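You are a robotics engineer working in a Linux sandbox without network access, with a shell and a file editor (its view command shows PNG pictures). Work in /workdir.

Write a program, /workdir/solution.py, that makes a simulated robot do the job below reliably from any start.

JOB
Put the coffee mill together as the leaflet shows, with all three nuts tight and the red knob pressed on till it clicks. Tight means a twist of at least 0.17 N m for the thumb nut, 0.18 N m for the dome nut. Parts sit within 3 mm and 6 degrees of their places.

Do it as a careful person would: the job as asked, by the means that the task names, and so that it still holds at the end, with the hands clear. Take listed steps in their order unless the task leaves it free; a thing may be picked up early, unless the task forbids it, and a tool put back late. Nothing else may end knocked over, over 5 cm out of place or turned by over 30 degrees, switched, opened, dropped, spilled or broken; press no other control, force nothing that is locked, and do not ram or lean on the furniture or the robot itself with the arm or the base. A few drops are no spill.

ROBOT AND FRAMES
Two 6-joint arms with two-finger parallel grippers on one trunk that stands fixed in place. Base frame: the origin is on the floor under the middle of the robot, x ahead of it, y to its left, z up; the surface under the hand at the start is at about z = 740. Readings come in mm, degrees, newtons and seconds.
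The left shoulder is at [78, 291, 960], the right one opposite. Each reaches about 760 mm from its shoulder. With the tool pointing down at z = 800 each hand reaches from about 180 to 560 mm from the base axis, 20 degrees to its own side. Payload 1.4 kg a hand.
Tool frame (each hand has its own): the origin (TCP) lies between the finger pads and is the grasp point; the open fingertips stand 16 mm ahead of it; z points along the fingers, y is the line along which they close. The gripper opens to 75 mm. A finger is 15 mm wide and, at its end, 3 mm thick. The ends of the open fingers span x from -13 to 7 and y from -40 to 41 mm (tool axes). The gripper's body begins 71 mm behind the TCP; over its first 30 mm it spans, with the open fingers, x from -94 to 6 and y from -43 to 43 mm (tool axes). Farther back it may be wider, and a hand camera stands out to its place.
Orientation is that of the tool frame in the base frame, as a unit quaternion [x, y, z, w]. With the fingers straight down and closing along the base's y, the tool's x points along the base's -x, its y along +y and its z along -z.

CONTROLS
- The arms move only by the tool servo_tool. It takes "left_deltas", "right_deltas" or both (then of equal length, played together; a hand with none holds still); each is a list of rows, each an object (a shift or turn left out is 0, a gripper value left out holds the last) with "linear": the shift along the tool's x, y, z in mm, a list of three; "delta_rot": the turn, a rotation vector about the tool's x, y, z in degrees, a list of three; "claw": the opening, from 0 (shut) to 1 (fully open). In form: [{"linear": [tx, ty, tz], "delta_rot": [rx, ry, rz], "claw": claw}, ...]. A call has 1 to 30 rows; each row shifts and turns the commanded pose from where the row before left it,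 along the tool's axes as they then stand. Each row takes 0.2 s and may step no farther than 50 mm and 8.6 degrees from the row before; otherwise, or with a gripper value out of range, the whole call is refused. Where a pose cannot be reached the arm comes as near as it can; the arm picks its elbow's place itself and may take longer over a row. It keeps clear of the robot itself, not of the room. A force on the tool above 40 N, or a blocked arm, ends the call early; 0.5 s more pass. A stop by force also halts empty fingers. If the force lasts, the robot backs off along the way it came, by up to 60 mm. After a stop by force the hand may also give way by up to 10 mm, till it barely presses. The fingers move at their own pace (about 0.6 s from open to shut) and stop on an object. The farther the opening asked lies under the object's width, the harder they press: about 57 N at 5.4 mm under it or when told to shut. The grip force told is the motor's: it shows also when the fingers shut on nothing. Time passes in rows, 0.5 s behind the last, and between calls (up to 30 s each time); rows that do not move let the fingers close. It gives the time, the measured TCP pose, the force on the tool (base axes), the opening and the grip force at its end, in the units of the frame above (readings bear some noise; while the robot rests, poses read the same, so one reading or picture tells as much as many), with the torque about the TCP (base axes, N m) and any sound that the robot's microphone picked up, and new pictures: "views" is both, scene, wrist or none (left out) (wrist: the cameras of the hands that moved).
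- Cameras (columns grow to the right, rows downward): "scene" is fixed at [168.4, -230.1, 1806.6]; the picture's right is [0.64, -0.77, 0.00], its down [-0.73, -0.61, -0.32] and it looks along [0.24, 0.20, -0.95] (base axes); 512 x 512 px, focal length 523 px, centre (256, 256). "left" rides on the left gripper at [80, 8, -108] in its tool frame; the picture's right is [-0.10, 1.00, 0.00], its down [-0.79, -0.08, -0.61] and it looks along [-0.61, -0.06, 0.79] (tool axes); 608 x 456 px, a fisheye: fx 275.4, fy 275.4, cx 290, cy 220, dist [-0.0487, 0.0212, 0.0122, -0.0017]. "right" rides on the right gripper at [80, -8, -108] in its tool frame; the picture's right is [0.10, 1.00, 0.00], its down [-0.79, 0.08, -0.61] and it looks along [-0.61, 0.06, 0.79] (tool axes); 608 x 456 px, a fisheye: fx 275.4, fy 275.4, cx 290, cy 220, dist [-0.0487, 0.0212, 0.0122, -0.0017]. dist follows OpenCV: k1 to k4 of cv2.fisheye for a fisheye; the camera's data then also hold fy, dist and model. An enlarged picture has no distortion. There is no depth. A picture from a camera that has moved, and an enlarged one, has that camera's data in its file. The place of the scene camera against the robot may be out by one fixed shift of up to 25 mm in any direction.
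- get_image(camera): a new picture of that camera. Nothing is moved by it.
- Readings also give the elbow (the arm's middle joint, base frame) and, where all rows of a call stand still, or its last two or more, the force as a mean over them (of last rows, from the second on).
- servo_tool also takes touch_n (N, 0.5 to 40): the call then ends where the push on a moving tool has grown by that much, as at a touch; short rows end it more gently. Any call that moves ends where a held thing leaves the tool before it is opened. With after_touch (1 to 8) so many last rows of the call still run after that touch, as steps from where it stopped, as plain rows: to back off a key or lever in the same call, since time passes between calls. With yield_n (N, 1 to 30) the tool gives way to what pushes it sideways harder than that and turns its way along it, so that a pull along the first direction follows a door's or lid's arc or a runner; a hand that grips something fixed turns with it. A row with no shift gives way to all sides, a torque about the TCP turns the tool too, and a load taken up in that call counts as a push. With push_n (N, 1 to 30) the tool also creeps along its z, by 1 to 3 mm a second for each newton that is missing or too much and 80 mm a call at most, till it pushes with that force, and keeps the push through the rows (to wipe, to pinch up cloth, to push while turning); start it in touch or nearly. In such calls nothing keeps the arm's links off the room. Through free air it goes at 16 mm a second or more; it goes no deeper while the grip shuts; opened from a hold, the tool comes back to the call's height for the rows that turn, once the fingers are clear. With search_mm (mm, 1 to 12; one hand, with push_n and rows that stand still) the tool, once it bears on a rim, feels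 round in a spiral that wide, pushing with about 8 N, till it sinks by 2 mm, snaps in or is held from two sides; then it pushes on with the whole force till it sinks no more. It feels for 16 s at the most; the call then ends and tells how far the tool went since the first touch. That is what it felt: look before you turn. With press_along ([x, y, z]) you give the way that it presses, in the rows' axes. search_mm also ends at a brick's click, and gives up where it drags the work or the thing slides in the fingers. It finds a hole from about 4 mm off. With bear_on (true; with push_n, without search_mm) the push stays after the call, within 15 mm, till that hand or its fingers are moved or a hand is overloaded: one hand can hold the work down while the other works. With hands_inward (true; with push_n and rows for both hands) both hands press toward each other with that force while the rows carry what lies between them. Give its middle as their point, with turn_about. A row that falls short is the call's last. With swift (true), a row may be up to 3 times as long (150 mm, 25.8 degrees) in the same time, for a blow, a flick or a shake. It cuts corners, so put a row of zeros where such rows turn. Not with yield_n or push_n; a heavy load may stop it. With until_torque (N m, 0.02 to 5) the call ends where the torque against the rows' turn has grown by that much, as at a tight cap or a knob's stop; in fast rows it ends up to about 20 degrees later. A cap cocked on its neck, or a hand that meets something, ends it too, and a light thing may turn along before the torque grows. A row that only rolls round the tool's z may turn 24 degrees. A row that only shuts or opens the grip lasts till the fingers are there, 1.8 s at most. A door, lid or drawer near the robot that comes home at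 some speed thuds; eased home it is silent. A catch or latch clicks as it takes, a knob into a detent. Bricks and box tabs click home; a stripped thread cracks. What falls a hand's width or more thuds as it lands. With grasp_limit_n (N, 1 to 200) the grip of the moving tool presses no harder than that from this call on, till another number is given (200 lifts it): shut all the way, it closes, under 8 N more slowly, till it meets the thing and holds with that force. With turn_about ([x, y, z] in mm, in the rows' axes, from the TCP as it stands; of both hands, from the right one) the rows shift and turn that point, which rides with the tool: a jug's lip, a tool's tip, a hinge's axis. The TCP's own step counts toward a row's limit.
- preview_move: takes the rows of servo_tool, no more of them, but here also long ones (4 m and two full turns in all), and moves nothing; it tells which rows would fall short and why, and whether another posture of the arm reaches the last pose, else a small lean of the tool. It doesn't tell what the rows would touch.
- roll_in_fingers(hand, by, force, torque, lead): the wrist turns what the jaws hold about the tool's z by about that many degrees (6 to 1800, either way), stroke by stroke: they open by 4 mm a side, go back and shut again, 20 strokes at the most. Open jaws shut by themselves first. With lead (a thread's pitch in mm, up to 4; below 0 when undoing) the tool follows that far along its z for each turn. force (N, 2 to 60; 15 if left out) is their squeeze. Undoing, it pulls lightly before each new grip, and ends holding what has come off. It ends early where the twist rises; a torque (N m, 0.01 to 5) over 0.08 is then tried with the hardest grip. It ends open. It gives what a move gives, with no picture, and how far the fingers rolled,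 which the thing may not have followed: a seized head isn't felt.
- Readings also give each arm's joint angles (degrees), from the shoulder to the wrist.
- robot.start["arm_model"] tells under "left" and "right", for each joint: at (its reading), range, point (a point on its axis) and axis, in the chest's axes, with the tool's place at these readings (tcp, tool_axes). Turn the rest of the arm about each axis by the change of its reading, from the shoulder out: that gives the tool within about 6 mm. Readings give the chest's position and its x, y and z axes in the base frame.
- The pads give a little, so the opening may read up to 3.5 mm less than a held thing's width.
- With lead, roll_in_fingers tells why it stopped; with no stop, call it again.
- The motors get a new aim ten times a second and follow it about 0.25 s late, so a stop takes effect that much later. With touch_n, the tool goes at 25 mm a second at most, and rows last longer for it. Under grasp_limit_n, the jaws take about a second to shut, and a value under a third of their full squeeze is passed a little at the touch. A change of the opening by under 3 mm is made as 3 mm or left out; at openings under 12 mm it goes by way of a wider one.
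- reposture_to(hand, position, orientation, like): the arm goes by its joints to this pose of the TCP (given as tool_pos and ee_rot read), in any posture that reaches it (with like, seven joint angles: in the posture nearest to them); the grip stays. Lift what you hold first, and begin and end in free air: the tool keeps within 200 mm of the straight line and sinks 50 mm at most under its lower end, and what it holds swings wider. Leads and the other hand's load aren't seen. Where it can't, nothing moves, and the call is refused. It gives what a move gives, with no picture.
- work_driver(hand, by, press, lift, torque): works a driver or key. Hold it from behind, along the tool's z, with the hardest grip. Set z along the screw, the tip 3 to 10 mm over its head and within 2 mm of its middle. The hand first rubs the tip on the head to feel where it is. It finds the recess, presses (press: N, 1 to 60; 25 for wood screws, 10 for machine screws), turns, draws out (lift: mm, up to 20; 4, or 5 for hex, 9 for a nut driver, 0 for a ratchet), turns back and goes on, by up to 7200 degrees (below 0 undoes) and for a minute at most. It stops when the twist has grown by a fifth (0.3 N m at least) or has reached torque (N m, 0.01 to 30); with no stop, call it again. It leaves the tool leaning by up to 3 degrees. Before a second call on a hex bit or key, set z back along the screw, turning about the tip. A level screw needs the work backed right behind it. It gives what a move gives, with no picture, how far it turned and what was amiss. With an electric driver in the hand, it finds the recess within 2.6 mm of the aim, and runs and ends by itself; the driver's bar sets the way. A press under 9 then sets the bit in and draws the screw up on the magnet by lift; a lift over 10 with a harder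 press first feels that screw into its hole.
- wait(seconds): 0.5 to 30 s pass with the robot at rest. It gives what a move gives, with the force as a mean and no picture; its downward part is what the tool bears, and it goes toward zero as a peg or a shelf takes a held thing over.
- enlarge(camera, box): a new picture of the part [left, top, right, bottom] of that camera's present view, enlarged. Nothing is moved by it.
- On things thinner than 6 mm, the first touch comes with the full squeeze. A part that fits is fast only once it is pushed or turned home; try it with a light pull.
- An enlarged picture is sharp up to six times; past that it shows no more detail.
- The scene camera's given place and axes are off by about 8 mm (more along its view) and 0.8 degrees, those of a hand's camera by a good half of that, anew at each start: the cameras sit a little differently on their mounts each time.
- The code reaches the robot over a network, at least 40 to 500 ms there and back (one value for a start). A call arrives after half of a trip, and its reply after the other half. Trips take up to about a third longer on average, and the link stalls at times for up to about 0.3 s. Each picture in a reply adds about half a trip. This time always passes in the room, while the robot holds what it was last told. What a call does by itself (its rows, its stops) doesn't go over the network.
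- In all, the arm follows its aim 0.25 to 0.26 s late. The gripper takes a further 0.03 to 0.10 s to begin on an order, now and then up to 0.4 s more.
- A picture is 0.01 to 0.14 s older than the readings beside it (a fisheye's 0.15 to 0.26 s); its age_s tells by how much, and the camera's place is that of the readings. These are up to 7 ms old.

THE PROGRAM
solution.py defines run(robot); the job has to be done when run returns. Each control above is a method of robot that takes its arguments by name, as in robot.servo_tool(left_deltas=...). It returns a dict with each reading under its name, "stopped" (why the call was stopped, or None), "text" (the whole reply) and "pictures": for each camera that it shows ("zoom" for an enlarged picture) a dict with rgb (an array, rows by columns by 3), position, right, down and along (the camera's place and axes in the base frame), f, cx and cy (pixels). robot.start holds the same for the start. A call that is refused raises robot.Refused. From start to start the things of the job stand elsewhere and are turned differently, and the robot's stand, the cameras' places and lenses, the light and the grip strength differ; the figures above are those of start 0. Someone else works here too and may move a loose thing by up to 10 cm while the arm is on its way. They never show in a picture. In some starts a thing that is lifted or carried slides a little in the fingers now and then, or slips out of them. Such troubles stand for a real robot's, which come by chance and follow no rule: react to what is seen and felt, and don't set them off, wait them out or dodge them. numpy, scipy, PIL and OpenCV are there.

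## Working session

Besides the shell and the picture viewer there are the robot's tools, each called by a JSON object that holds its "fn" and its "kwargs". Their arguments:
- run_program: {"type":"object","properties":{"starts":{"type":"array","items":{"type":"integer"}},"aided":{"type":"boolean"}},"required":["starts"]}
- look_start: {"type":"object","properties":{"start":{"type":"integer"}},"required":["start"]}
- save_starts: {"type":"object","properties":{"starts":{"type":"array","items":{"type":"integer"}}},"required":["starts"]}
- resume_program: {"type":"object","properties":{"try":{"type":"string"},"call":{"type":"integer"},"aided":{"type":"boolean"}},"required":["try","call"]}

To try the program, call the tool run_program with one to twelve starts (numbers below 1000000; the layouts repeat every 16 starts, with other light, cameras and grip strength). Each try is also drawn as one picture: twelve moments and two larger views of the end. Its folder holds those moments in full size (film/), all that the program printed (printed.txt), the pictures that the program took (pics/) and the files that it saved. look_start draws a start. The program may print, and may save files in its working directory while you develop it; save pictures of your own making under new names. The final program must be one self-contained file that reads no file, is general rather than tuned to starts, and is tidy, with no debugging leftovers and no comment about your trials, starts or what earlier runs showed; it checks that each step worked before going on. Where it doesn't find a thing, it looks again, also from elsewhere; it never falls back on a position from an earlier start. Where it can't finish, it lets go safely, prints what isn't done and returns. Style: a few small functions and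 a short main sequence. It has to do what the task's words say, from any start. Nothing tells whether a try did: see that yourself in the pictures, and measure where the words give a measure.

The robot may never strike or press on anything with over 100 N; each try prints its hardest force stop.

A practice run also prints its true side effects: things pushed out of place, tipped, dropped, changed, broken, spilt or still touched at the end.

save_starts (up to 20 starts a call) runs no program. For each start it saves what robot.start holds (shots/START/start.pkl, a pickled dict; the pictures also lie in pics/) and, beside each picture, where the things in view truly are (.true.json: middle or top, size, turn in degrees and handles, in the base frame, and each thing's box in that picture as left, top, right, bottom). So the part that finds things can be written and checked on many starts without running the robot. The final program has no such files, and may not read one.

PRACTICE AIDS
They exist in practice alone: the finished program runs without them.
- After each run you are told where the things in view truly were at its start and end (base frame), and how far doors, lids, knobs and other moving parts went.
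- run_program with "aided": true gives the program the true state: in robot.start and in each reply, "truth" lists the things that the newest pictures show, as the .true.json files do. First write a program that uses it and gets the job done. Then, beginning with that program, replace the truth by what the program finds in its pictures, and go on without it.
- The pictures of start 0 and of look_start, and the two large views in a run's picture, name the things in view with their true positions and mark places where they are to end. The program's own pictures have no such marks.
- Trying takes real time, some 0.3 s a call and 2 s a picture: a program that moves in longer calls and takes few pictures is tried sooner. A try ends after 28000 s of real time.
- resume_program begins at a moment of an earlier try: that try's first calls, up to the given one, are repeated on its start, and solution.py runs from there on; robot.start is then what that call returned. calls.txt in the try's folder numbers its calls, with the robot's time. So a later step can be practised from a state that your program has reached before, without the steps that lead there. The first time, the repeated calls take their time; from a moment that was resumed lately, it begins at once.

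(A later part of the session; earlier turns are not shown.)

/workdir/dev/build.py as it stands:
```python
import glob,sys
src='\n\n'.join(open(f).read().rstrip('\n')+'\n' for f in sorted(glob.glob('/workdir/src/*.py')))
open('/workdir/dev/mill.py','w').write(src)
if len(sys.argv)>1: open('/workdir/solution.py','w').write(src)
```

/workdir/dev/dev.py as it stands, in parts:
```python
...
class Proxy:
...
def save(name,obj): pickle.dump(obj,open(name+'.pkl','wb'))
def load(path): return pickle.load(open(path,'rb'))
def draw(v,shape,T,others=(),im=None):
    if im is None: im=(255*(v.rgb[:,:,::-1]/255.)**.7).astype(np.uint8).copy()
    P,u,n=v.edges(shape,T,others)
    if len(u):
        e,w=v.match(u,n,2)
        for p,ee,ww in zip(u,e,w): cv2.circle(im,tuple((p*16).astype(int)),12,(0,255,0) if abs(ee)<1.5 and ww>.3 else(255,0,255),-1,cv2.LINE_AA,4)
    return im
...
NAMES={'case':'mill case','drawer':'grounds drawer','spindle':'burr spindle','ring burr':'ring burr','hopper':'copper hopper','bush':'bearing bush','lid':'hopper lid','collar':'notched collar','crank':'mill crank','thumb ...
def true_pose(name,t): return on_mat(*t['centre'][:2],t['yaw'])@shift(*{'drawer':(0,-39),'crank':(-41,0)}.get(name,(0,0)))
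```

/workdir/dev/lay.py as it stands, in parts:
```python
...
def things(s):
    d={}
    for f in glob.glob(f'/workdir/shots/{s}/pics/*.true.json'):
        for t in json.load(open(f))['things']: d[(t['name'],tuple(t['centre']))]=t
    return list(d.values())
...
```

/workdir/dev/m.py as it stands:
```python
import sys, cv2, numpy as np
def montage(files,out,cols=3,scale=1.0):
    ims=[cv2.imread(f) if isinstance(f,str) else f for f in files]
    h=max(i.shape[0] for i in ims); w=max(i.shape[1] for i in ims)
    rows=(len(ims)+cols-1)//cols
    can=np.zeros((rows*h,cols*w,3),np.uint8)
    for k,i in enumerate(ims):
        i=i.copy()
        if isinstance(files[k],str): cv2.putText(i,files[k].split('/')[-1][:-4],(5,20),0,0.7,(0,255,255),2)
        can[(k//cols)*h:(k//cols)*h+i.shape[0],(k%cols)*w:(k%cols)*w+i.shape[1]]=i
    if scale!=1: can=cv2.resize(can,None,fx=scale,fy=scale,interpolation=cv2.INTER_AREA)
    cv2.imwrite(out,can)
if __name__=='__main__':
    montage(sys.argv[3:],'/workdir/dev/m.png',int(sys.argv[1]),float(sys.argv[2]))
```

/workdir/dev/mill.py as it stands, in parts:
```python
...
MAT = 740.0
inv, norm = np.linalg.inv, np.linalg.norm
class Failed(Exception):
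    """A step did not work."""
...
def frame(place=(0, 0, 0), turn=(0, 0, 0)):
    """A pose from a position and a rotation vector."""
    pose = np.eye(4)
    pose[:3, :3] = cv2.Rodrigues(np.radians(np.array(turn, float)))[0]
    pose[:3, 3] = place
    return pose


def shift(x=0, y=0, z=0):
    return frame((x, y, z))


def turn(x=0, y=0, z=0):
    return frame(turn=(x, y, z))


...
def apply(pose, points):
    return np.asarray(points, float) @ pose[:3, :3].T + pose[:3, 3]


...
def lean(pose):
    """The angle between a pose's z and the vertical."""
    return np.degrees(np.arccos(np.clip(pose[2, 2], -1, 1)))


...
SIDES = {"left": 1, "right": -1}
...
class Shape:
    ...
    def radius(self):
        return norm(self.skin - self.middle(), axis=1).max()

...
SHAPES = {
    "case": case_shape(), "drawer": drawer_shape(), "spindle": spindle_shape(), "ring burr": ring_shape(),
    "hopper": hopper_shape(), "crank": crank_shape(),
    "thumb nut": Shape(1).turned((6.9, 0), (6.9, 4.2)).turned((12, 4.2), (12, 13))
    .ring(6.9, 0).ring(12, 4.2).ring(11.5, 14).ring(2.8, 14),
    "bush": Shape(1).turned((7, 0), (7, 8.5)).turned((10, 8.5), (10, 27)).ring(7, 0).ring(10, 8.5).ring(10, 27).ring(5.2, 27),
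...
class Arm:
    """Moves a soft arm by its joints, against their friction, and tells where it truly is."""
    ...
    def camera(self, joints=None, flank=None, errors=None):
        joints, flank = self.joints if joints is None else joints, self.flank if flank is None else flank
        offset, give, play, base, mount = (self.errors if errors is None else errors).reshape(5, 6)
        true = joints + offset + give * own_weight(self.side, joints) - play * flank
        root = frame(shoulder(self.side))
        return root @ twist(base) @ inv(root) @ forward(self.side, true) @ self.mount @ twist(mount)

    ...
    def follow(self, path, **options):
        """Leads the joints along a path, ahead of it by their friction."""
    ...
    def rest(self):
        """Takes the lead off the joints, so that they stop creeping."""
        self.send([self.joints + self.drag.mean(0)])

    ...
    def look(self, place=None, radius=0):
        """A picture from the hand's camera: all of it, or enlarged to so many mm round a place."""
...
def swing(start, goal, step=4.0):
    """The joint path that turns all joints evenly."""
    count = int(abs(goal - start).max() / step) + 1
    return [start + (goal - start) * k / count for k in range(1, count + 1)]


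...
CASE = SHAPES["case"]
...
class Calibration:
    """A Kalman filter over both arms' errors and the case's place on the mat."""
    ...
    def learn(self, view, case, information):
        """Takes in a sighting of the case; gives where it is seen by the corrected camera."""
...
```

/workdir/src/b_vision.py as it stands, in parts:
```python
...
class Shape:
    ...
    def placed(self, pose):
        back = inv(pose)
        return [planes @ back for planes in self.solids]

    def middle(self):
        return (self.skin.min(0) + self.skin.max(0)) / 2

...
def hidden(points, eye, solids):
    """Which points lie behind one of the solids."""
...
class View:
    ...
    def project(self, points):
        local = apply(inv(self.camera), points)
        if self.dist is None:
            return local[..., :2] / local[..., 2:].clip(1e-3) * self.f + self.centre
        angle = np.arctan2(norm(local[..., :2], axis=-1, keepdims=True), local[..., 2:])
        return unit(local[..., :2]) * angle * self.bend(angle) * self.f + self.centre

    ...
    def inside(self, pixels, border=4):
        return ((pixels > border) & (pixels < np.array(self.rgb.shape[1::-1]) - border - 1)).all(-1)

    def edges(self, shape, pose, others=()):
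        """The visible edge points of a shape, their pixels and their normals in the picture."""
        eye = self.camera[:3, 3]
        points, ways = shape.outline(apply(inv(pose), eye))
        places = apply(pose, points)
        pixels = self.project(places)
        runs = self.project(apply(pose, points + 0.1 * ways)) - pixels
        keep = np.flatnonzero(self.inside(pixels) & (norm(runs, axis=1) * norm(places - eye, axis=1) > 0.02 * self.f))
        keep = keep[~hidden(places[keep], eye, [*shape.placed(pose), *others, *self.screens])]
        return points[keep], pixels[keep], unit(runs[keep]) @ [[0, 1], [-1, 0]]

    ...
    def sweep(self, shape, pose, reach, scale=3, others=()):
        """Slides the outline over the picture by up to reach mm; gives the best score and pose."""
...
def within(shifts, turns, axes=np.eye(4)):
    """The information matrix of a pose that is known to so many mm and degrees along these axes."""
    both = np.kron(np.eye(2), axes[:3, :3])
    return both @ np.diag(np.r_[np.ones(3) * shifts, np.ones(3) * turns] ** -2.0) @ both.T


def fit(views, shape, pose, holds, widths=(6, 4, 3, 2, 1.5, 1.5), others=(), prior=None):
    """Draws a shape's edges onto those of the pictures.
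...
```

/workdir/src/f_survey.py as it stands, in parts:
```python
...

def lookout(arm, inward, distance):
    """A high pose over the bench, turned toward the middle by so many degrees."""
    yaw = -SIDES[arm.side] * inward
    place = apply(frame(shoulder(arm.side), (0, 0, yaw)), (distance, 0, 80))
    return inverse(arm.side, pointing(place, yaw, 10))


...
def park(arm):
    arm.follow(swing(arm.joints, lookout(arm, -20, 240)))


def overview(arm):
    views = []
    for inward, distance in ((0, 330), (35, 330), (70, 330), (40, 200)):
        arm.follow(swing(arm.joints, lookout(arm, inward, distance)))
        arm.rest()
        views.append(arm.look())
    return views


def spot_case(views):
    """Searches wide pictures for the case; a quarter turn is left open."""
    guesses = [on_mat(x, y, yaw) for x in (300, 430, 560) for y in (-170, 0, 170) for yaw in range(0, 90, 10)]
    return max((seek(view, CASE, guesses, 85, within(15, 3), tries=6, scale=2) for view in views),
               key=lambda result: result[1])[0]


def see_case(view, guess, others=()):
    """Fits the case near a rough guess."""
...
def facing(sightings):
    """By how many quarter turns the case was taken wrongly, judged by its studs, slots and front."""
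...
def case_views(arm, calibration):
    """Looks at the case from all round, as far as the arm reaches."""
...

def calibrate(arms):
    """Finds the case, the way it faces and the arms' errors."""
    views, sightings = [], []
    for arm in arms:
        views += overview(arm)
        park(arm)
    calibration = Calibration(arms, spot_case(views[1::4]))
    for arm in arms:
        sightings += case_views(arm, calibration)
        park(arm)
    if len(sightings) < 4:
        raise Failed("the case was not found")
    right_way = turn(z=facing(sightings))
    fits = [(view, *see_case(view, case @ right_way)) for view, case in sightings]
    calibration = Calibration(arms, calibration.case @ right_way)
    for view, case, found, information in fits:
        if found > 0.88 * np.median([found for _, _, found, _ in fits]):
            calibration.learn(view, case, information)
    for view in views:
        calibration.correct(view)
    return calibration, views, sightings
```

View /workdir/dev/m.png

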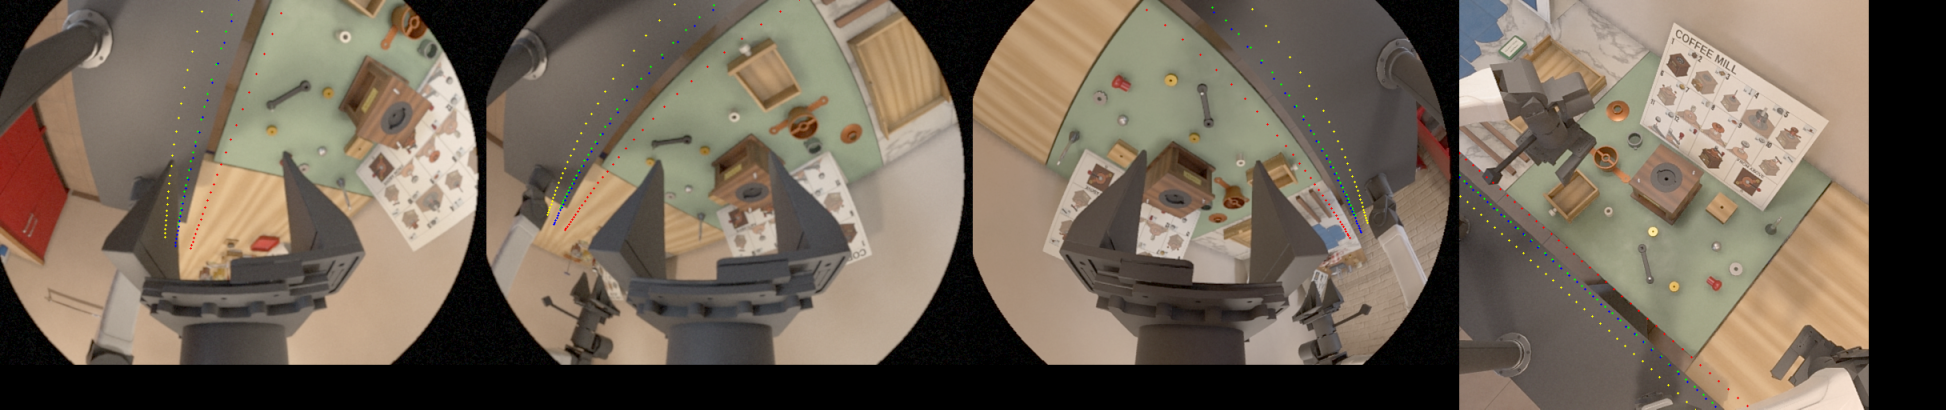

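```bash
cd /workdir/src; python - <<'E'
s=open('f_survey.py').read()
a=s.index('def overview'); b=s.index('def spot_case')
s=s[:a]+'''def look_out(arm, post):
    arm.follow(swing(arm.joints, lookout(arm, *post)))
    arm.rest()


def overview(arm, posts):
    views = []
    for post in posts:
        look_out(arm, post)
        views.append(arm.look())
    return views


'''+s[b:]
s=s.replace('''def lookout(arm''','''POSTS = ((0, 330), (35, 330), (70, 330), (40, 200))


def lookout(arm''',1)
a=s.index('def calibrate')
s=s[:a]+'''def calibrate(arms):
    """Finds the case, the way it faces and the arms' errors."""
    views, sightings = [], []
    for arm in arms:
        views += overview(arm, POSTS[1:2])
        park(arm)
    calibration = Calibration(arms, spot_case(views))
    for arm in arms:
        sightings += case_views(arm, calibration)
        park(arm)
    if len(sightings) < 4:
        raise Failed("the case was not found")
    right_way = turn(z=facing(sightings))
    fits = [(view, *see_case(view, case @ right_way)) for view, case in sightings]
    calibration = Calibration(arms, calibration.case @ right_way)
    for view, case, found, information in fits:
        if found > 0.88 * np.median([found for _, _, found, _ in fits]):
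            calibration.learn(view, case, information)
    return calibration
'''
open('f_survey.py','w').write(s)
E
cat > g_bench.py <<'E'
# ---------------------------------------------------------------- what lies where

CELL = 2.5
GRID = np.dstack(np.meshgrid(np.arange(120, 820, CELL), np.arange(-600, 600, CELL), [MAT + 3], indexing="ij"))
LYING = frame((0, 0, 13.2), (0, 79, 0)) @ shift(z=-20)
# kind: half the width of its footprint, its poses on the mat about the footprint's widest place
LOOKS = {
    "drawer": (46, [turn(z=yaw) @ shift(y=-48) for yaw in range(0, 360, 10)]),
    "hopper": (29, [turn(z=yaw) for yaw in range(0, 180, 9)]),
    "crank": (10, [turn(z=yaw) @ shift(x) for yaw in range(0, 360, 9) for x in (0, -82)]),
    "lid": (33, [np.eye(4)]), "ring burr": (20, [turn(z=yaw) for yaw in range(0, 180, 15)]),
    "spindle": (14, [turn(z=yaw) for yaw in (0, 30, 60)]),
    "knob": (13, [turn(z=yaw) @ LYING for yaw in range(0, 360, 15)]),
    "collar": (16, [np.eye(4)]), "thumb nut": (12, [np.eye(4)]), "dome nut": (12, [np.eye(4)]), "bush": (9, [np.eye(4)]),
}


def disc(diameter):
    return cv2.getStructuringElement(cv2.MORPH_ELLIPSE, (int(diameter) | 1,) * 2)


def depth_of(mask):
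    """How far each cell lies inside a mask, in mm."""
    return CELL * cv2.distanceTransform(mask.astype(np.uint8), cv2.DIST_L2, 5)


def cells(points):
    index = np.round((points[..., :2] - GRID[0, 0, :2]) / CELL).astype(int).clip(0, np.array(GRID.shape[:2]) - 1)
    return index[..., 0], index[..., 1]


def tint(colours):
    return colours[..., 1:2] - colours[..., ::2]


def commonest(tints):
    some = tints[::len(tints) // 200 + 1]
    return some[(norm(some[:, None] - some, axis=2) < 0.04).sum(0).argmax()]


def ground_tint(views, zone):
    return commonest(np.vstack([tint(view.colours(GRID[zone][::7])) for view in views]))


def looks_bare(view, ground):
    """The cells where a picture shows nothing but smooth ground of this tint."""
    slope = np.sqrt(sum((cv2.Sobel(view.image, -1, *way) ** 2).mean(2) for way in ((1, 0), (0, 1)))) / 8
    bare = ((norm(tint(view.image) - ground, axis=2) < 0.075) & (slope < 0.03)).astype(np.uint8)
    bare = cv2.morphologyEx(bare, cv2.MORPH_OPEN, disc(11 if view.dist is None else 5))
    return cv2.remap(bare, view.project(GRID).astype(np.float32), None, cv2.INTER_NEAREST) > 0


def bare_ground(views, case):
    """The cells of the mat that are free, and those of the bench beside it."""
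    around = abs(norm(GRID - case[:3, 3], axis=2) - 150) < 40
    groups = [[view for view in views if view.arm.side == side] for side in SIDES]
    mat = np.any([looks_bare(view, ground_tint(group, around)) for group in groups for view in group], 0)
    rows, columns = (np.flatnonzero(mat.sum(axis) > 25)[[0, -1]] for axis in (1, 0))
    bare = mat.copy()
    for group, strip in zip(groups, (np.s_[columns[1]:], np.s_[:columns[0]])):
        zone = np.zeros_like(mat)
        zone[rows[0]:rows[1], strip] = True
        ground = ground_tint(group, zone & (depth_of(zone) < 100))
        bare |= zone & np.any([looks_bare(view, ground) for view in group], 0)
    return mat, bare, rows, columns


def on_the_mat(pose):
    """What is known of a thing that lies on the mat: its height and its lean."""
    return within((15, 15, 1.5), (0.6, 0.6, 20), inv(pose))


def footprint(shape, pose, margin):
    mask = np.zeros(GRID.shape[:2], bool)
    mask[cells(apply(pose, shape.skin))] = True
    return depth_of(~mask) <= margin


def spots(taken, zone):
    """The widest places of the footprints, with their half widths."""
    depth = cv2.GaussianBlur(depth_of(cv2.morphologyEx(taken.astype(np.uint8), cv2.MORPH_CLOSE, disc(3))), (0, 0), 1)
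    peaks = zone & (depth >= cv2.dilate(depth, disc(9))) & (depth > 6) & (depth < 65)
    found = []
    for half, x, y in sorted(zip(depth[peaks], *GRID[peaks].T[:2]), reverse=True):
        if all(np.hypot(x - place[0], y - place[1]) > max(size, 15) for place, size in found):
            found.append((np.array([x, y, MAT]), half))
    return found


def sightline(view, place, solids):
    """How well a wide picture shows a place: nearer and unhidden is better."""
    points = place + np.array([(0, 0, 25), (25, 0, 5), (-25, 0, 5), (0, 25, 5), (0, -25, 5), (0, 0, 60)])
    eye, pixels = view.camera[:3, 3], view.project(points)
    seen = view.inside(pixels, 25) & (norm(pixels - view.centre, axis=1) < 260) & ~hidden(points, eye, solids + view.screens)
    return seen.mean() - norm(place - eye) / 1000


def recognise(view, place, half, solids):
    """Fits each kind of part that suits the footprint; gives its score, kind and pose."""
    results = []
    for kind, (size, stances) in LOOKS.items():
        if half - 20 < size < half + 8:
            swept = sorted((view.sweep(SHAPES[kind], frame(place) @ stance, 8 + half / 2, 2, solids) for stance in stances),
                           key=lambda result: -result[0])
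            for _, pose in swept[:3]:
                pose = dropped(pose, view, kind)
                pose, found, _ = fit([view], SHAPES[kind], pose, on_the_mat(pose), (6, 4, 3, 2, 1.5), solids)
                results.append((found, kind, pose))
    return results


def dropped(pose, view, kind):
    """Slides a pose along the line of sight till the part lies on the mat."""
    sight = apply(pose, SHAPES[kind].middle()) - view.camera[:3, 3]
    return frame(sight / sight[2] * (MAT + LOOKS[kind][1][0][2, 3] - pose[2, 3])) @ pose
E
python - <<'E'
s=open('/workdir/src/b_vision.py').read()
s=s.replace('''    def edges(self''','''    def colours(self, points):
        """The logarithms of the colours at those of the points that are in the picture."""
        pixels = self.project(points)
        return self.image[tuple(pixels[self.inside(pixels)].round().astype(int).T[::-1])]

    def edges(self''')
open('/workdir/src/b_vision.py','w').write(s)
E
cat > /workdir/solution.py <<'E'
import sys; sys.path.insert(0,'/workdir/dev')
from dev import *
def run(robot):
    robot=Proxy(robot); arms=[Arm(robot,s) for s in SIDES]
    for a in arms: park(a)
    c=calibrate(arms); views=[]
    for a in arms: views+=overview(a,POSTS); park(a)
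    mat,bare,rows,cols=bare_ground(views,c.case)
    zone=np.zeros_like(mat); zone[rows[0]:rows[1],max(0,cols[0]-25):cols[1]+25]=True
    sp=spots(~bare,zone&~footprint(CASE,c.case,5)); solids=CASE.placed(c.case)
    best=[int(np.argmax([sightline(v,p,solids) for v in views])) for p,h in sp]; zooms={}
    for k in sorted(set(best)):
        a=views[k].arm; look_out(a,POSTS[k%4])
        for i,(p,h) in enumerate(sp):
            if best[i]==k: zooms[i]=a.look(p+[0,0,25],105)
        if k==max(b for b in best if b//4==k//4): park(a)
    save('cal',(c,views,sp,zooms,mat,bare)); print(c.state[60:],len(sp))
E
```

```text
(no output)
```

{"fn": "run_program", "kwargs": {"starts": [7,12,15,5]}}

```text
start 7: the program ran to its end; ended at 193 s after 124 calls; force stops 0; side effects: none; picture: runs/014_start7/film.png
truly, at the start (base frame, mm): mill case middle [362.0, -4.0, 796.0], turned -83.0 degrees; grounds drawer middle [218.0, 207.0, 763.0], turned -46.0 degrees; burr spindle middle [471.0, -28.0, 797.0], turned -85.0 degrees; ring burr middle [451.0, 162.0, 751.0], turned -25.0 degrees; copper hopper middle [363.0, 225.0, 763.0], turned -92.0 degrees; bearing bush middle [561.0, -240.0, 754.0], turned -24.0 degrees; hopper lid middle [466.0, 295.0, 747.0], turned -90.0 degrees; notched collar middle [232.0, -106.0, 744.0], turned 176.0 degrees; mill crank middle [194.0, -225.0, 753.0], turned -171.0 degrees; thumb nut middle [270.0, -158.0, 747.0], turned 80.0 degrees; thumb nut middle [366.0, -135.0, 747.0], turned -108.0 degrees; dome nut middle [422.0, -227.0, 749.0], turned 143.0 degrees; crank knob middle [286.0, -230.0, 753.0], turned 135.0 degrees; spindle rest middle [435.0, -128.0, 750.0], turned 90.0 degrees; coffee mill leaflet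 middle [597.0, 22.0, 873.0], turned -90.0 degrees; linen tray middle [385.0, 480.0, 763.0], turned -90.0 degrees
truly, at the end (base frame, mm): mill case middle [362.0, -4.0, 796.0], turned -83.0 degrees; grounds drawer middle [218.0, 207.0, 763.0], turned -46.0 degrees; burr spindle middle [471.0, -28.0, 797.0], turned -85.0 degrees; ring burr middle [451.0, 162.0, 751.0], turned -25.0 degrees; copper hopper middle [363.0, 225.0, 763.0], turned -92.0 degrees; bearing bush middle [561.0, -240.0, 754.0], turned -24.0 degrees; hopper lid middle [466.0, 295.0, 747.0], turned -90.0 degrees; notched collar middle [232.0, -106.0, 744.0], turned 176.0 degrees; mill crank middle [194.0, -225.0, 753.0], turned -171.0 degrees; thumb nut middle [270.0, -158.0, 747.0], turned 80.0 degrees; thumb nut middle [366.0, -135.0, 747.0], turned -108.0 degrees; dome nut middle [422.0, -227.0, 749.0], turned 143.0 degrees; crank knob middle [286.0, -230.0, 753.0], turned 135.0 degrees; dark bar middle [202.0, 485.0, 748.0], turned -90.0 degrees; linen tray middle [385.0, 480.0, 763.0], turned -90.0 degrees; spindle rest middle [435.0, -128.0, 750.0], turned 90.0 degrees
[339.92  -2.44 -83.37] 26

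start 12: the program ran to its end; ended at 185 s after 126 calls; force stops 0; side effects: none; picture: runs/014_start12/film.png
truly, at the start (base frame, mm): mill case middle [494.0, -24.0, 796.0], turned 101.0 degrees; grounds drawer middle [365.0, 191.0, 763.0], turned -84.0 degrees; burr spindle middle [270.0, -146.0, 797.0], turned 61.0 degrees; ring burr middle [320.0, -23.0, 751.0], turned -126.0 degrees; copper hopper middle [516.0, 192.0, 763.0], turned -91.0 degrees; bearing bush middle [538.0, -283.0, 754.0], turned -39.0 degrees; hopper lid middle [652.0, 253.0, 747.0], turned 31.0 degrees; notched collar middle [328.0, -298.0, 744.0], turned -168.0 degrees; mill crank middle [413.0, -358.0, 753.0], turned -125.0 degrees; thumb nut middle [378.0, -189.0, 747.0], turned 154.0 degrees; thumb nut middle [513.0, -238.0, 747.0], turned 99.0 degrees; dome nut middle [248.0, -79.0, 749.0], turned -143.0 degrees; crank knob middle [456.0, -264.0, 753.0], turned -173.0 degrees; spindle rest middle [535.0, -178.0, 750.0], turned 90.0 degrees; dark bar middle [252.0, 435.0, 748.0], turned -90.0 degrees; dark bar middle [302.0, 435.0, 748.0], turned -90.0 degrees
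truly, at the end (base frame, mm): mill case middle [494.0, -24.0, 796.0], turned 101.0 degrees; grounds drawer middle [365.0, 191.0, 763.0], turned -84.0 degrees; burr spindle middle [270.0, -146.0, 797.0], turned 61.0 degrees; ring burr middle [320.0, -23.0, 751.0], turned -126.0 degrees; copper hopper middle [516.0, 192.0, 763.0], turned -91.0 degrees; bearing bush middle [538.0, -283.0, 754.0], turned -39.0 degrees; hopper lid middle [652.0, 253.0, 747.0], turned 31.0 degrees; notched collar middle [328.0, -298.0, 744.0], turned -168.0 degrees; mill crank middle [413.0, -358.0, 753.0], turned -125.0 degrees; thumb nut middle [378.0, -189.0, 747.0], turned 154.0 degrees; thumb nut middle [513.0, -238.0, 747.0], turned 99.0 degrees; dome nut middle [248.0, -79.0, 749.0], turned -143.0 degrees; crank knob middle [456.0, -264.0, 753.0], turned -173.0 degrees; dark bar middle [302.0, 435.0, 748.0], turned -90.0 degrees; dark bar middle [252.0, 435.0, 748.0], turned -90.0 degrees; linen tray middle [485.0, 430.0, 763.0], turned -90.0 degrees
[479.04 -26.73 100.41] 33

start 15: the program ran to its end; ended at 173 s after 113 calls; force stops 0; side effects: none; picture: runs/014_start15/film.png
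truly, at the start (base frame, mm): mill case middle [533.0, -31.0, 796.0], turned -83.0 degrees; grounds drawer middle [349.0, 95.0, 763.0], turned -74.0 degrees; burr spindle middle [438.0, -294.0, 797.0], turned -137.0 degrees; ring burr middle [392.0, 262.0, 751.0], turned -166.0 degrees; copper hopper middle [524.0, 194.0, 763.0], turned -79.0 degrees; bearing bush middle [511.0, -142.0, 754.0], turned -25.0 degrees; hopper lid middle [632.0, 245.0, 747.0], turned 94.0 degrees; notched collar middle [720.0, -299.0, 744.0], turned -92.0 degrees; mill crank middle [489.0, -236.0, 753.0], turned 0.0 degrees; thumb nut middle [349.0, -203.0, 747.0], turned -117.0 degrees; thumb nut middle [346.0, -7.0, 747.0], turned 162.0 degrees; dome nut middle [400.0, -121.0, 749.0], turned 159.0 degrees; crank knob middle [366.0, -66.0, 753.0], turned -49.0 degrees; dark bar middle [302.0, 435.0, 748.0], turned -90.0 degrees; dark bar middle [352.0, 435.0, 748.0], turned -90.0 degrees; spindle rest middle [585.0, -178.0, 750.0], turned 90.0 degrees
truly, at the end (base frame, mm): mill case middle [533.0, -31.0, 796.0], turned -83.0 degrees; grounds drawer middle [349.0, 95.0, 763.0], turned -74.0 degrees; burr spindle middle [438.0, -294.0, 797.0], turned -137.0 degrees; ring burr middle [392.0, 262.0, 751.0], turned -166.0 degrees; copper hopper middle [524.0, 194.0, 763.0], turned -79.0 degrees; bearing bush middle [511.0, -142.0, 754.0], turned -25.0 degrees; hopper lid middle [632.0, 245.0, 747.0], turned 94.0 degrees; notched collar middle [720.0, -299.0, 744.0], turned -92.0 degrees; mill crank middle [489.0, -236.0, 753.0], turned 0.0 degrees; thumb nut middle [349.0, -203.0, 747.0], turned -117.0 degrees; thumb nut middle [346.0, -7.0, 747.0], turned 162.0 degrees; dome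 nut middle [400.0, -121.0, 749.0], turned 159.0 degrees; crank knob middle [366.0, -66.0, 753.0], turned -49.0 degrees; dark bar middle [302.0, 435.0, 748.0], turned -90.0 degrees; dark bar middle [352.0, 435.0, 748.0], turned -90.0 degrees; linen tray middle [535.0, 430.0, 763.0], turned -90.0 degrees
[544.1  -31.69 -82.62] 35

start 5: the program ran to its end; ended at 192 s after 130 calls; force stops 0; side effects: none; picture: runs/014_start5/film.png
truly, at the start (base frame, mm): mill case middle [449.0, -107.0, 796.0], turned -90.0 degrees; grounds drawer middle [274.0, 49.0, 763.0], turned 96.0 degrees; burr spindle middle [221.0, -324.0, 797.0], turned 163.0 degrees; ring burr middle [315.0, -61.0, 751.0], turned 21.0 degrees; copper hopper middle [412.0, 80.0, 763.0], turned -90.0 degrees; bearing bush middle [504.0, -388.0, 754.0], turned -1.0 degrees; hopper lid middle [504.0, 137.0, 747.0], turned -100.0 degrees; notched collar middle [217.0, -142.0, 744.0], turned -129.0 degrees; mill crank middle [314.0, -249.0, 753.0], turned 165.0 degrees; thumb nut middle [462.0, -355.0, 747.0], turned 67.0 degrees; thumb nut middle [308.0, -316.0, 747.0], turned 89.0 degrees; dome nut middle [408.0, -330.0, 749.0], turned 4.0 degrees; crank knob middle [400.0, -412.0, 753.0], turned 31.0 degrees; spindle rest middle [485.0, -278.0, 750.0], turned 90.0 degrees; coffee mill leaflet middle [647.0, -128.0, 873.0], turned -90.0 degrees; dark bar middle [252.0, 335.0, 748.0], turned -90.0 degrees
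truly, at the end (base frame, mm): mill case middle [449.0, -107.0, 796.0], turned -90.0 degrees; grounds drawer middle [274.0, 49.0, 763.0], turned 96.0 degrees; burr spindle middle [221.0, -324.0, 797.0], turned 163.0 degrees; ring burr middle [315.0, -61.0, 751.0], turned 21.0 degrees; copper hopper middle [412.0, 80.0, 763.0], turned -90.0 degrees; bearing bush middle [504.0, -388.0, 754.0], turned -1.0 degrees; hopper lid middle [504.0, 137.0, 747.0], turned -100.0 degrees; notched collar middle [217.0, -142.0, 744.0], turned -129.0 degrees; mill crank middle [314.0, -249.0, 753.0], turned 165.0 degrees; thumb nut middle [462.0, -355.0, 747.0], turned 67.0 degrees; thumb nut middle [308.0, -316.0, 747.0], turned 89.0 degrees; dome nut middle [408.0, -330.0, 749.0], turned 4.0 degrees; crank knob middle [400.0, -412.0, 753.0], turned 31.0 degrees; dark bar middle [252.0, 335.0, 748.0], turned -90.0 degrees; dark bar middle [202.0, 335.0, 748.0], turned -90.0 degrees; blue mailer right inner wall middle [309.0, 523.0, 741.0], turned to -0.0 degrees (shut 90.0, open 0.0)
truly, parts that move: blue mailer right inner wall turns from 90 (shut) to 0 (open) degrees: -0 at the start, -0 to -0 on the way, -0 at the end; blue mailer right wall top turns from 90 (shut) to 0 (open) degrees: -0 at the start, -0 to -0 on the way, -0 at the end
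[455.96 -97.53 -89.02] 41
```

```bash
cd /workdir/dev; cat > t.py <<'E'
from dev import *
from m import montage
ims=[]
for s in (7,12,15,5):
    c,views,sp,zooms,mat,bare=load(f'../runs/014_start{s}/cal.pkl')
    im=cv2.resize(np.dstack([bare*150,bare*150+mat*60,bare*150]).astype(np.uint8),None,fx=2,fy=2)[::-1,::-1].copy()
    for i,(p,h) in enumerate(sp):
        a,b=cells(p); o=(im.shape[1]-1-2*int(b),im.shape[0]-1-2*int(a)); cv2.circle(im,o,int(h/CELL*2),(0,0,255)); cv2.putText(im,str(i),o,0,.4,(0,255,255))
    ims.append(im)
montage(ims,'m.png',2,1)
E
python t.py
```

```text
(no output)
```

View /workdir/dev/m.png

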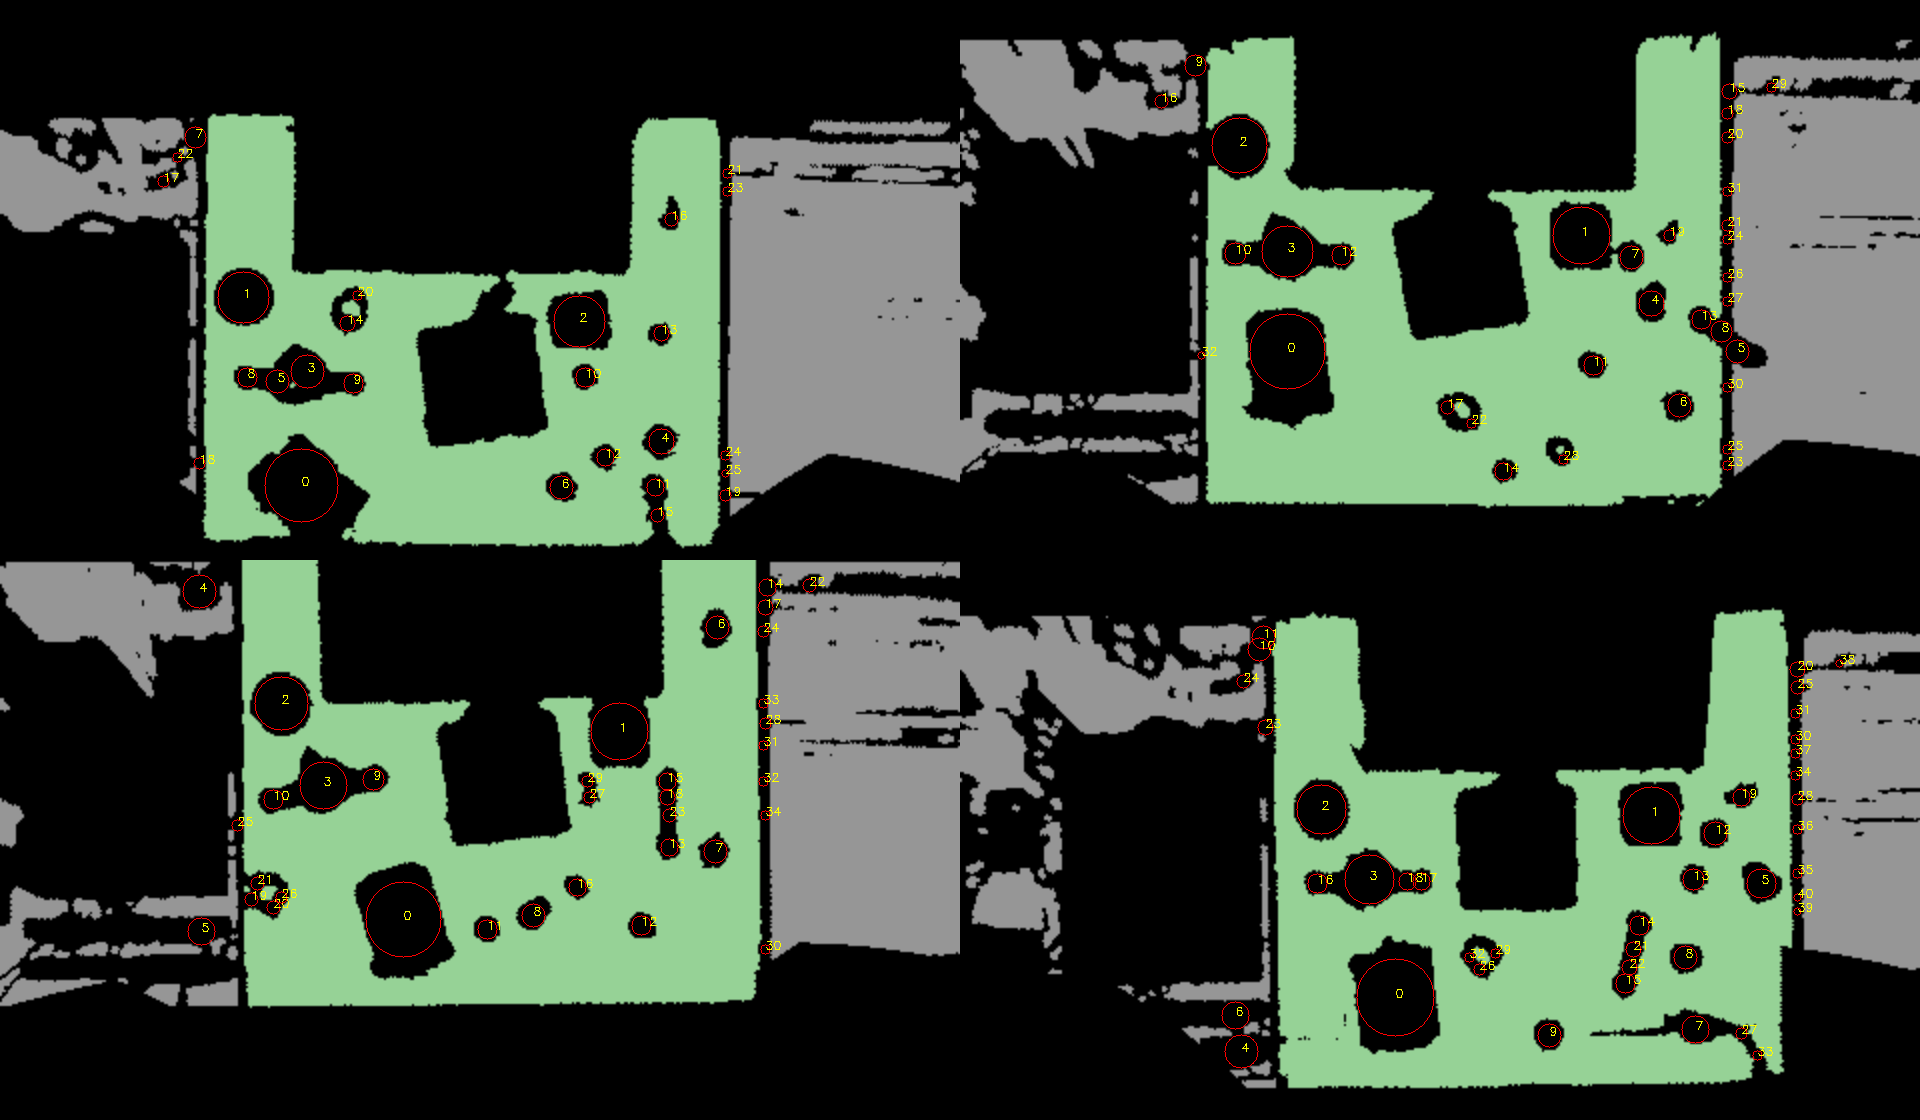

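```bash
cd /workdir/dev; cat > t.py <<'E'
from dev import *
from lay import things
from m import montage
ims=[]
for s in (7,12,15,5):
    c,views,sp,zooms,mat,bare=load(f'../runs/014_start{s}/cal.pkl'); tr=things(s); tc=[t for t in tr if t['name']=='mill case'][0]; G=c.case@inv(true_pose('case',tc))
    around=abs(norm(GRID-c.case[:3,3],axis=2)-150)<40; t0=time.time()
    for t in tr:
        kind=[k for k,n in NAMES.items() if n==t['name']]
        if not kind or kind[0]=='case': continue
        kind=kind[0]; p=apply(G,[*t['centre'][:2],MAT]); i=np.argmin([norm(q-p) for q,h in sp]); v=zooms[i]
        R=recognise(v,p+[3,-3,0],LOOKS[kind][0]+3,CASE.placed(c.case)); best={}
        for f,k,T in sorted(R,key=lambda r:-r[0]): best.setdefault(k,(f,T))
        f,T=best[kind]; S=SHAPES[kind]; col=v.colours(apply(T,S.skin*.9+.1*S.middle())); g=v.colours(GRID[mat&(norm(GRID-p,axis=2)<70)])
        col=np.median(col,0)-np.median(g,0)
        print(s,kind.ljust(9),'%.2f'%f,'| other',[(k,round(float(b[0]),2)) for k,b in best.items() if k!=kind][:2],tint(col),col.mean().round(2),(apply(T,S.middle())-p)[:2])
        if s in(7,15):
            u=v.project(apply(T,S.middle())); w=int(S.radius()*2.4*v.f/norm(p-v.camera[:3,3])); ims.append(cv2.resize(cv2.getRectSubPix(draw(v,S,T),(w,w),tuple(u)),(230,230))[::-1,::-1])
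    print(time.time()-t0)
montage(ims,'m.png',8,1)
E
python t.py
```

```text
7 drawer    0.54 | other [('lid', 0.25)] [-0.3   0.09] -0.22 [-1.11 -0.42]
7 spindle   0.71 | other [('dome nut', 0.81), ('crank', 0.64)] [-0.24  0.01] -0.29 [1.76 0.07]
7 ring burr 0.87 | other [('collar', 0.53), ('dome nut', 0.5)] [-0.02 -0.06] -0.46 [-0.69 -0.44]
7 hopper    0.93 | other [('lid', 0.55), ('knob', 0.54)] [-0.18  0.05] -0.58 [ 0.05 -0.77]
7 bush      0.68 | other [('dome nut', 0.54), ('thumb nut', 0.52)] [-0.14 -0.11] 0.22 [5.24 1.56]
7 lid       0.60 | other [('ring burr', 0.35), ('hopper', 0.34)] [-0.7   0.31] -0.41 [ 0.57 -1.53]
7 collar    0.73 | other [('knob', 0.47), ('bush', 0.43)] [-0.09 -0.16] 0.67 [ 2.2  -1.92]
7 crank     0.31 | other [('spindle', 0.57), ('knob', 0.37)] [-0.14 -0.15] -0.56 [-28.28  -6.7 ]
7 thumb nut 0.91 | other [('dome nut', 0.74), ('bush', 0.46)] [-0.3   0.63] 0.2 [ 2.23 -1.98]
7 thumb nut 0.84 | other [('dome nut', 0.79), ('knob', 0.47)] [-0.33  0.62] 0.01 [2.07 0.53]
7 dome nut  0.68 | other [('thumb nut', 0.6), ('collar', 0.54)] [-0.13 -0.1 ] -0.14 [4.38 1.33]
7 knob      0.63 | other [('bush', 0.6), ('thumb nut', 0.47)] [-1.11 -0.05] -0.68 [ 2.   -2.35]
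8.09308385848999
12 drawer    0.92 | other [('lid', 0.19)] [-0.33  0.09] -0.04 [-2.24 -1.16]
12 spindle   0.90 | other [('collar', 0.57), ('knob', 0.48)] [-0.05 -0.01] -0.39 [ 1.04 -3.28]
12 ring burr 0.72 | other [('dome nut', 0.6), ('knob', 0.55)] [-0.05 -0.08] -0.42 [-0.28 -2.54]
12 hopper    0.85 | other [('knob', 0.59), ('collar', 0.48)] [-0.42  0.22] -0.62 [-4.19  0.79]
12 bush      0.74 | other [('thumb nut', 0.47), ('dome nut', 0.46)] [-0.16 -0.05] 0.08 [-0.11 -1.79]
12 lid       0.76 | other [('ring burr', 0.31), ('hopper', 0.14)] [-0.7   0.36] -0.64 [-5.36  1.21]
12 collar    0.72 | other [('dome nut', 0.55), ('knob', 0.47)] [-0.17 -0.14] 0.05 [ 1.14 -2.88]
12 crank     0.34 | other [('knob', 0.33), ('spindle', 0.3)] [-0.31  0.12] -0.2 [-34.09  -7.04]
12 thumb nut 0.78 | other [('dome nut', 0.72), ('knob', 0.38)] [-0.39  0.63] -0.32 [ 0.64 -3.21]
12 thumb nut 0.88 | other [('dome nut', 0.76), ('knob', 0.47)] [-0.4   0.63] -0.33 [-0.5  -1.69]
12 dome nut  0.59 | other [('bush', 0.64), ('thumb nut', 0.54)] [-0.1  -0.01] -0.25 [-2.13 -5.67]
12 knob      0.58 | other [('thumb nut', 0.51), ('bush', 0.5)] [-1.09 -0.04] -0.62 [-0.5  -2.21]
8.692533731460571
15 drawer    0.94 | other [('lid', 0.25)] [-0.31  0.18] -0.07 [-0.59  0.35]
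15 spindle   0.90 | other [('collar', 0.55), ('thumb nut', 0.5)] [-0.02 -0.01] -0.26 [1.34 0.5 ]
15 ring burr 0.82 | other [('collar', 0.54), ('knob', 0.47)] [-0.02 -0.07] -0.54 [-2.01  2.61]
15 hopper    0.90 | other [('knob', 0.54), ('lid', 0.49)] [-0.55  0.22] -0.72 [-2.48  3.09]
15 bush      0.76 | other [('crank', 0.5), ('thumb nut', 0.49)] [-0.13 -0.07] 0.15 [-1.69  0.87]
15 lid       0.79 | other [('ring burr', 0.29), ('hopper', 0.14)] [-0.7   0.32] -0.41 [-3.67  2.84]
15 collar    0.85 | other [('dome nut', 0.43), ('knob', 0.41)] [-0.18 -0.12] 0.11 [-1.48  0.61]
15 crank     0.34 | other [('knob', 0.37), ('spindle', 0.31)] [-0.13 -0.18] -0.62 [25.04 -1.24]
15 thumb nut 0.89 | other [('dome nut', 0.8), ('knob', 0.42)] [-0.38  0.65] -0.27 [ 0.87 -1.41]
15 thumb nut 0.91 | other [('dome nut', 0.72), ('bush', 0.44)] [-0.28  0.63] 0.22 [-0.75  0.44]
15 dome nut  0.60 | other [('thumb nut', 0.64), ('bush', 0.52)] [-0.06 -0.05] -0.21 [0.73 5.11]
15 knob      0.65 | other [('bush', 0.62), ('dome nut', 0.55)] [-1.04 -0.04] -0.66 [-1.    1.58]
8.836245059967041
5 drawer    0.89 | other [('lid', 0.19)] [-0.27  0.15] -0.08 [0.61 0.89]
5 spindle   0.92 | other [('collar', 0.51), ('crank', 0.5)] [-0.1  -0.03] -0.35 [ 0.48 -1.32]
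5 ring burr 0.78 | other [('dome nut', 0.55), ('thumb nut', 0.52)] [-0.05 -0.07] -0.43 [-0.78 -2.44]
5 hopper    0.88 | other [('knob', 0.6), ('ring burr', 0.5)] [-0.28  0.12] -0.5 [-0.65  0.4 ]
5 bush      0.75 | other [('knob', 0.52), ('thumb nut', 0.46)] [-0.17 -0.06] 0.11 [ 0.5  -0.58]
5 lid       0.65 | other [('ring burr', 0.35), ('hopper', 0.27)] [-0.67  0.3 ] -0.5 [0.78 0.28]
5 collar    0.69 | other [('knob', 0.46), ('dome nut', 0.44)] [-0.08 -0.14] 0.72 [ 0.06 -2.2 ]
5 crank     0.38 | other [('spindle', 0.49), ('knob', 0.41)] [-0.14 -0.16] -0.65 [-23.68   2.24]
5 thumb nut 0.88 | other [('dome nut', 0.83), ('knob', 0.45)] [-0.42  0.64] -0.37 [ 1.58 -0.71]
5 thumb nut 0.90 | other [('dome nut', 0.73), ('knob', 0.49)] [-0.34  0.63] -0.56 [0.7  1.52]
5 dome nut  0.71 | other [('thumb nut', 0.57), ('bush', 0.56)] [-0.04 -0.05] -0.3 [4.61 4.21]
5 knob      0.74 | other [('dome nut', 0.58), ('bush', 0.57)] [-1.06 -0.05] -0.69 [ 0.7  -0.23]
8.854611873626709
```

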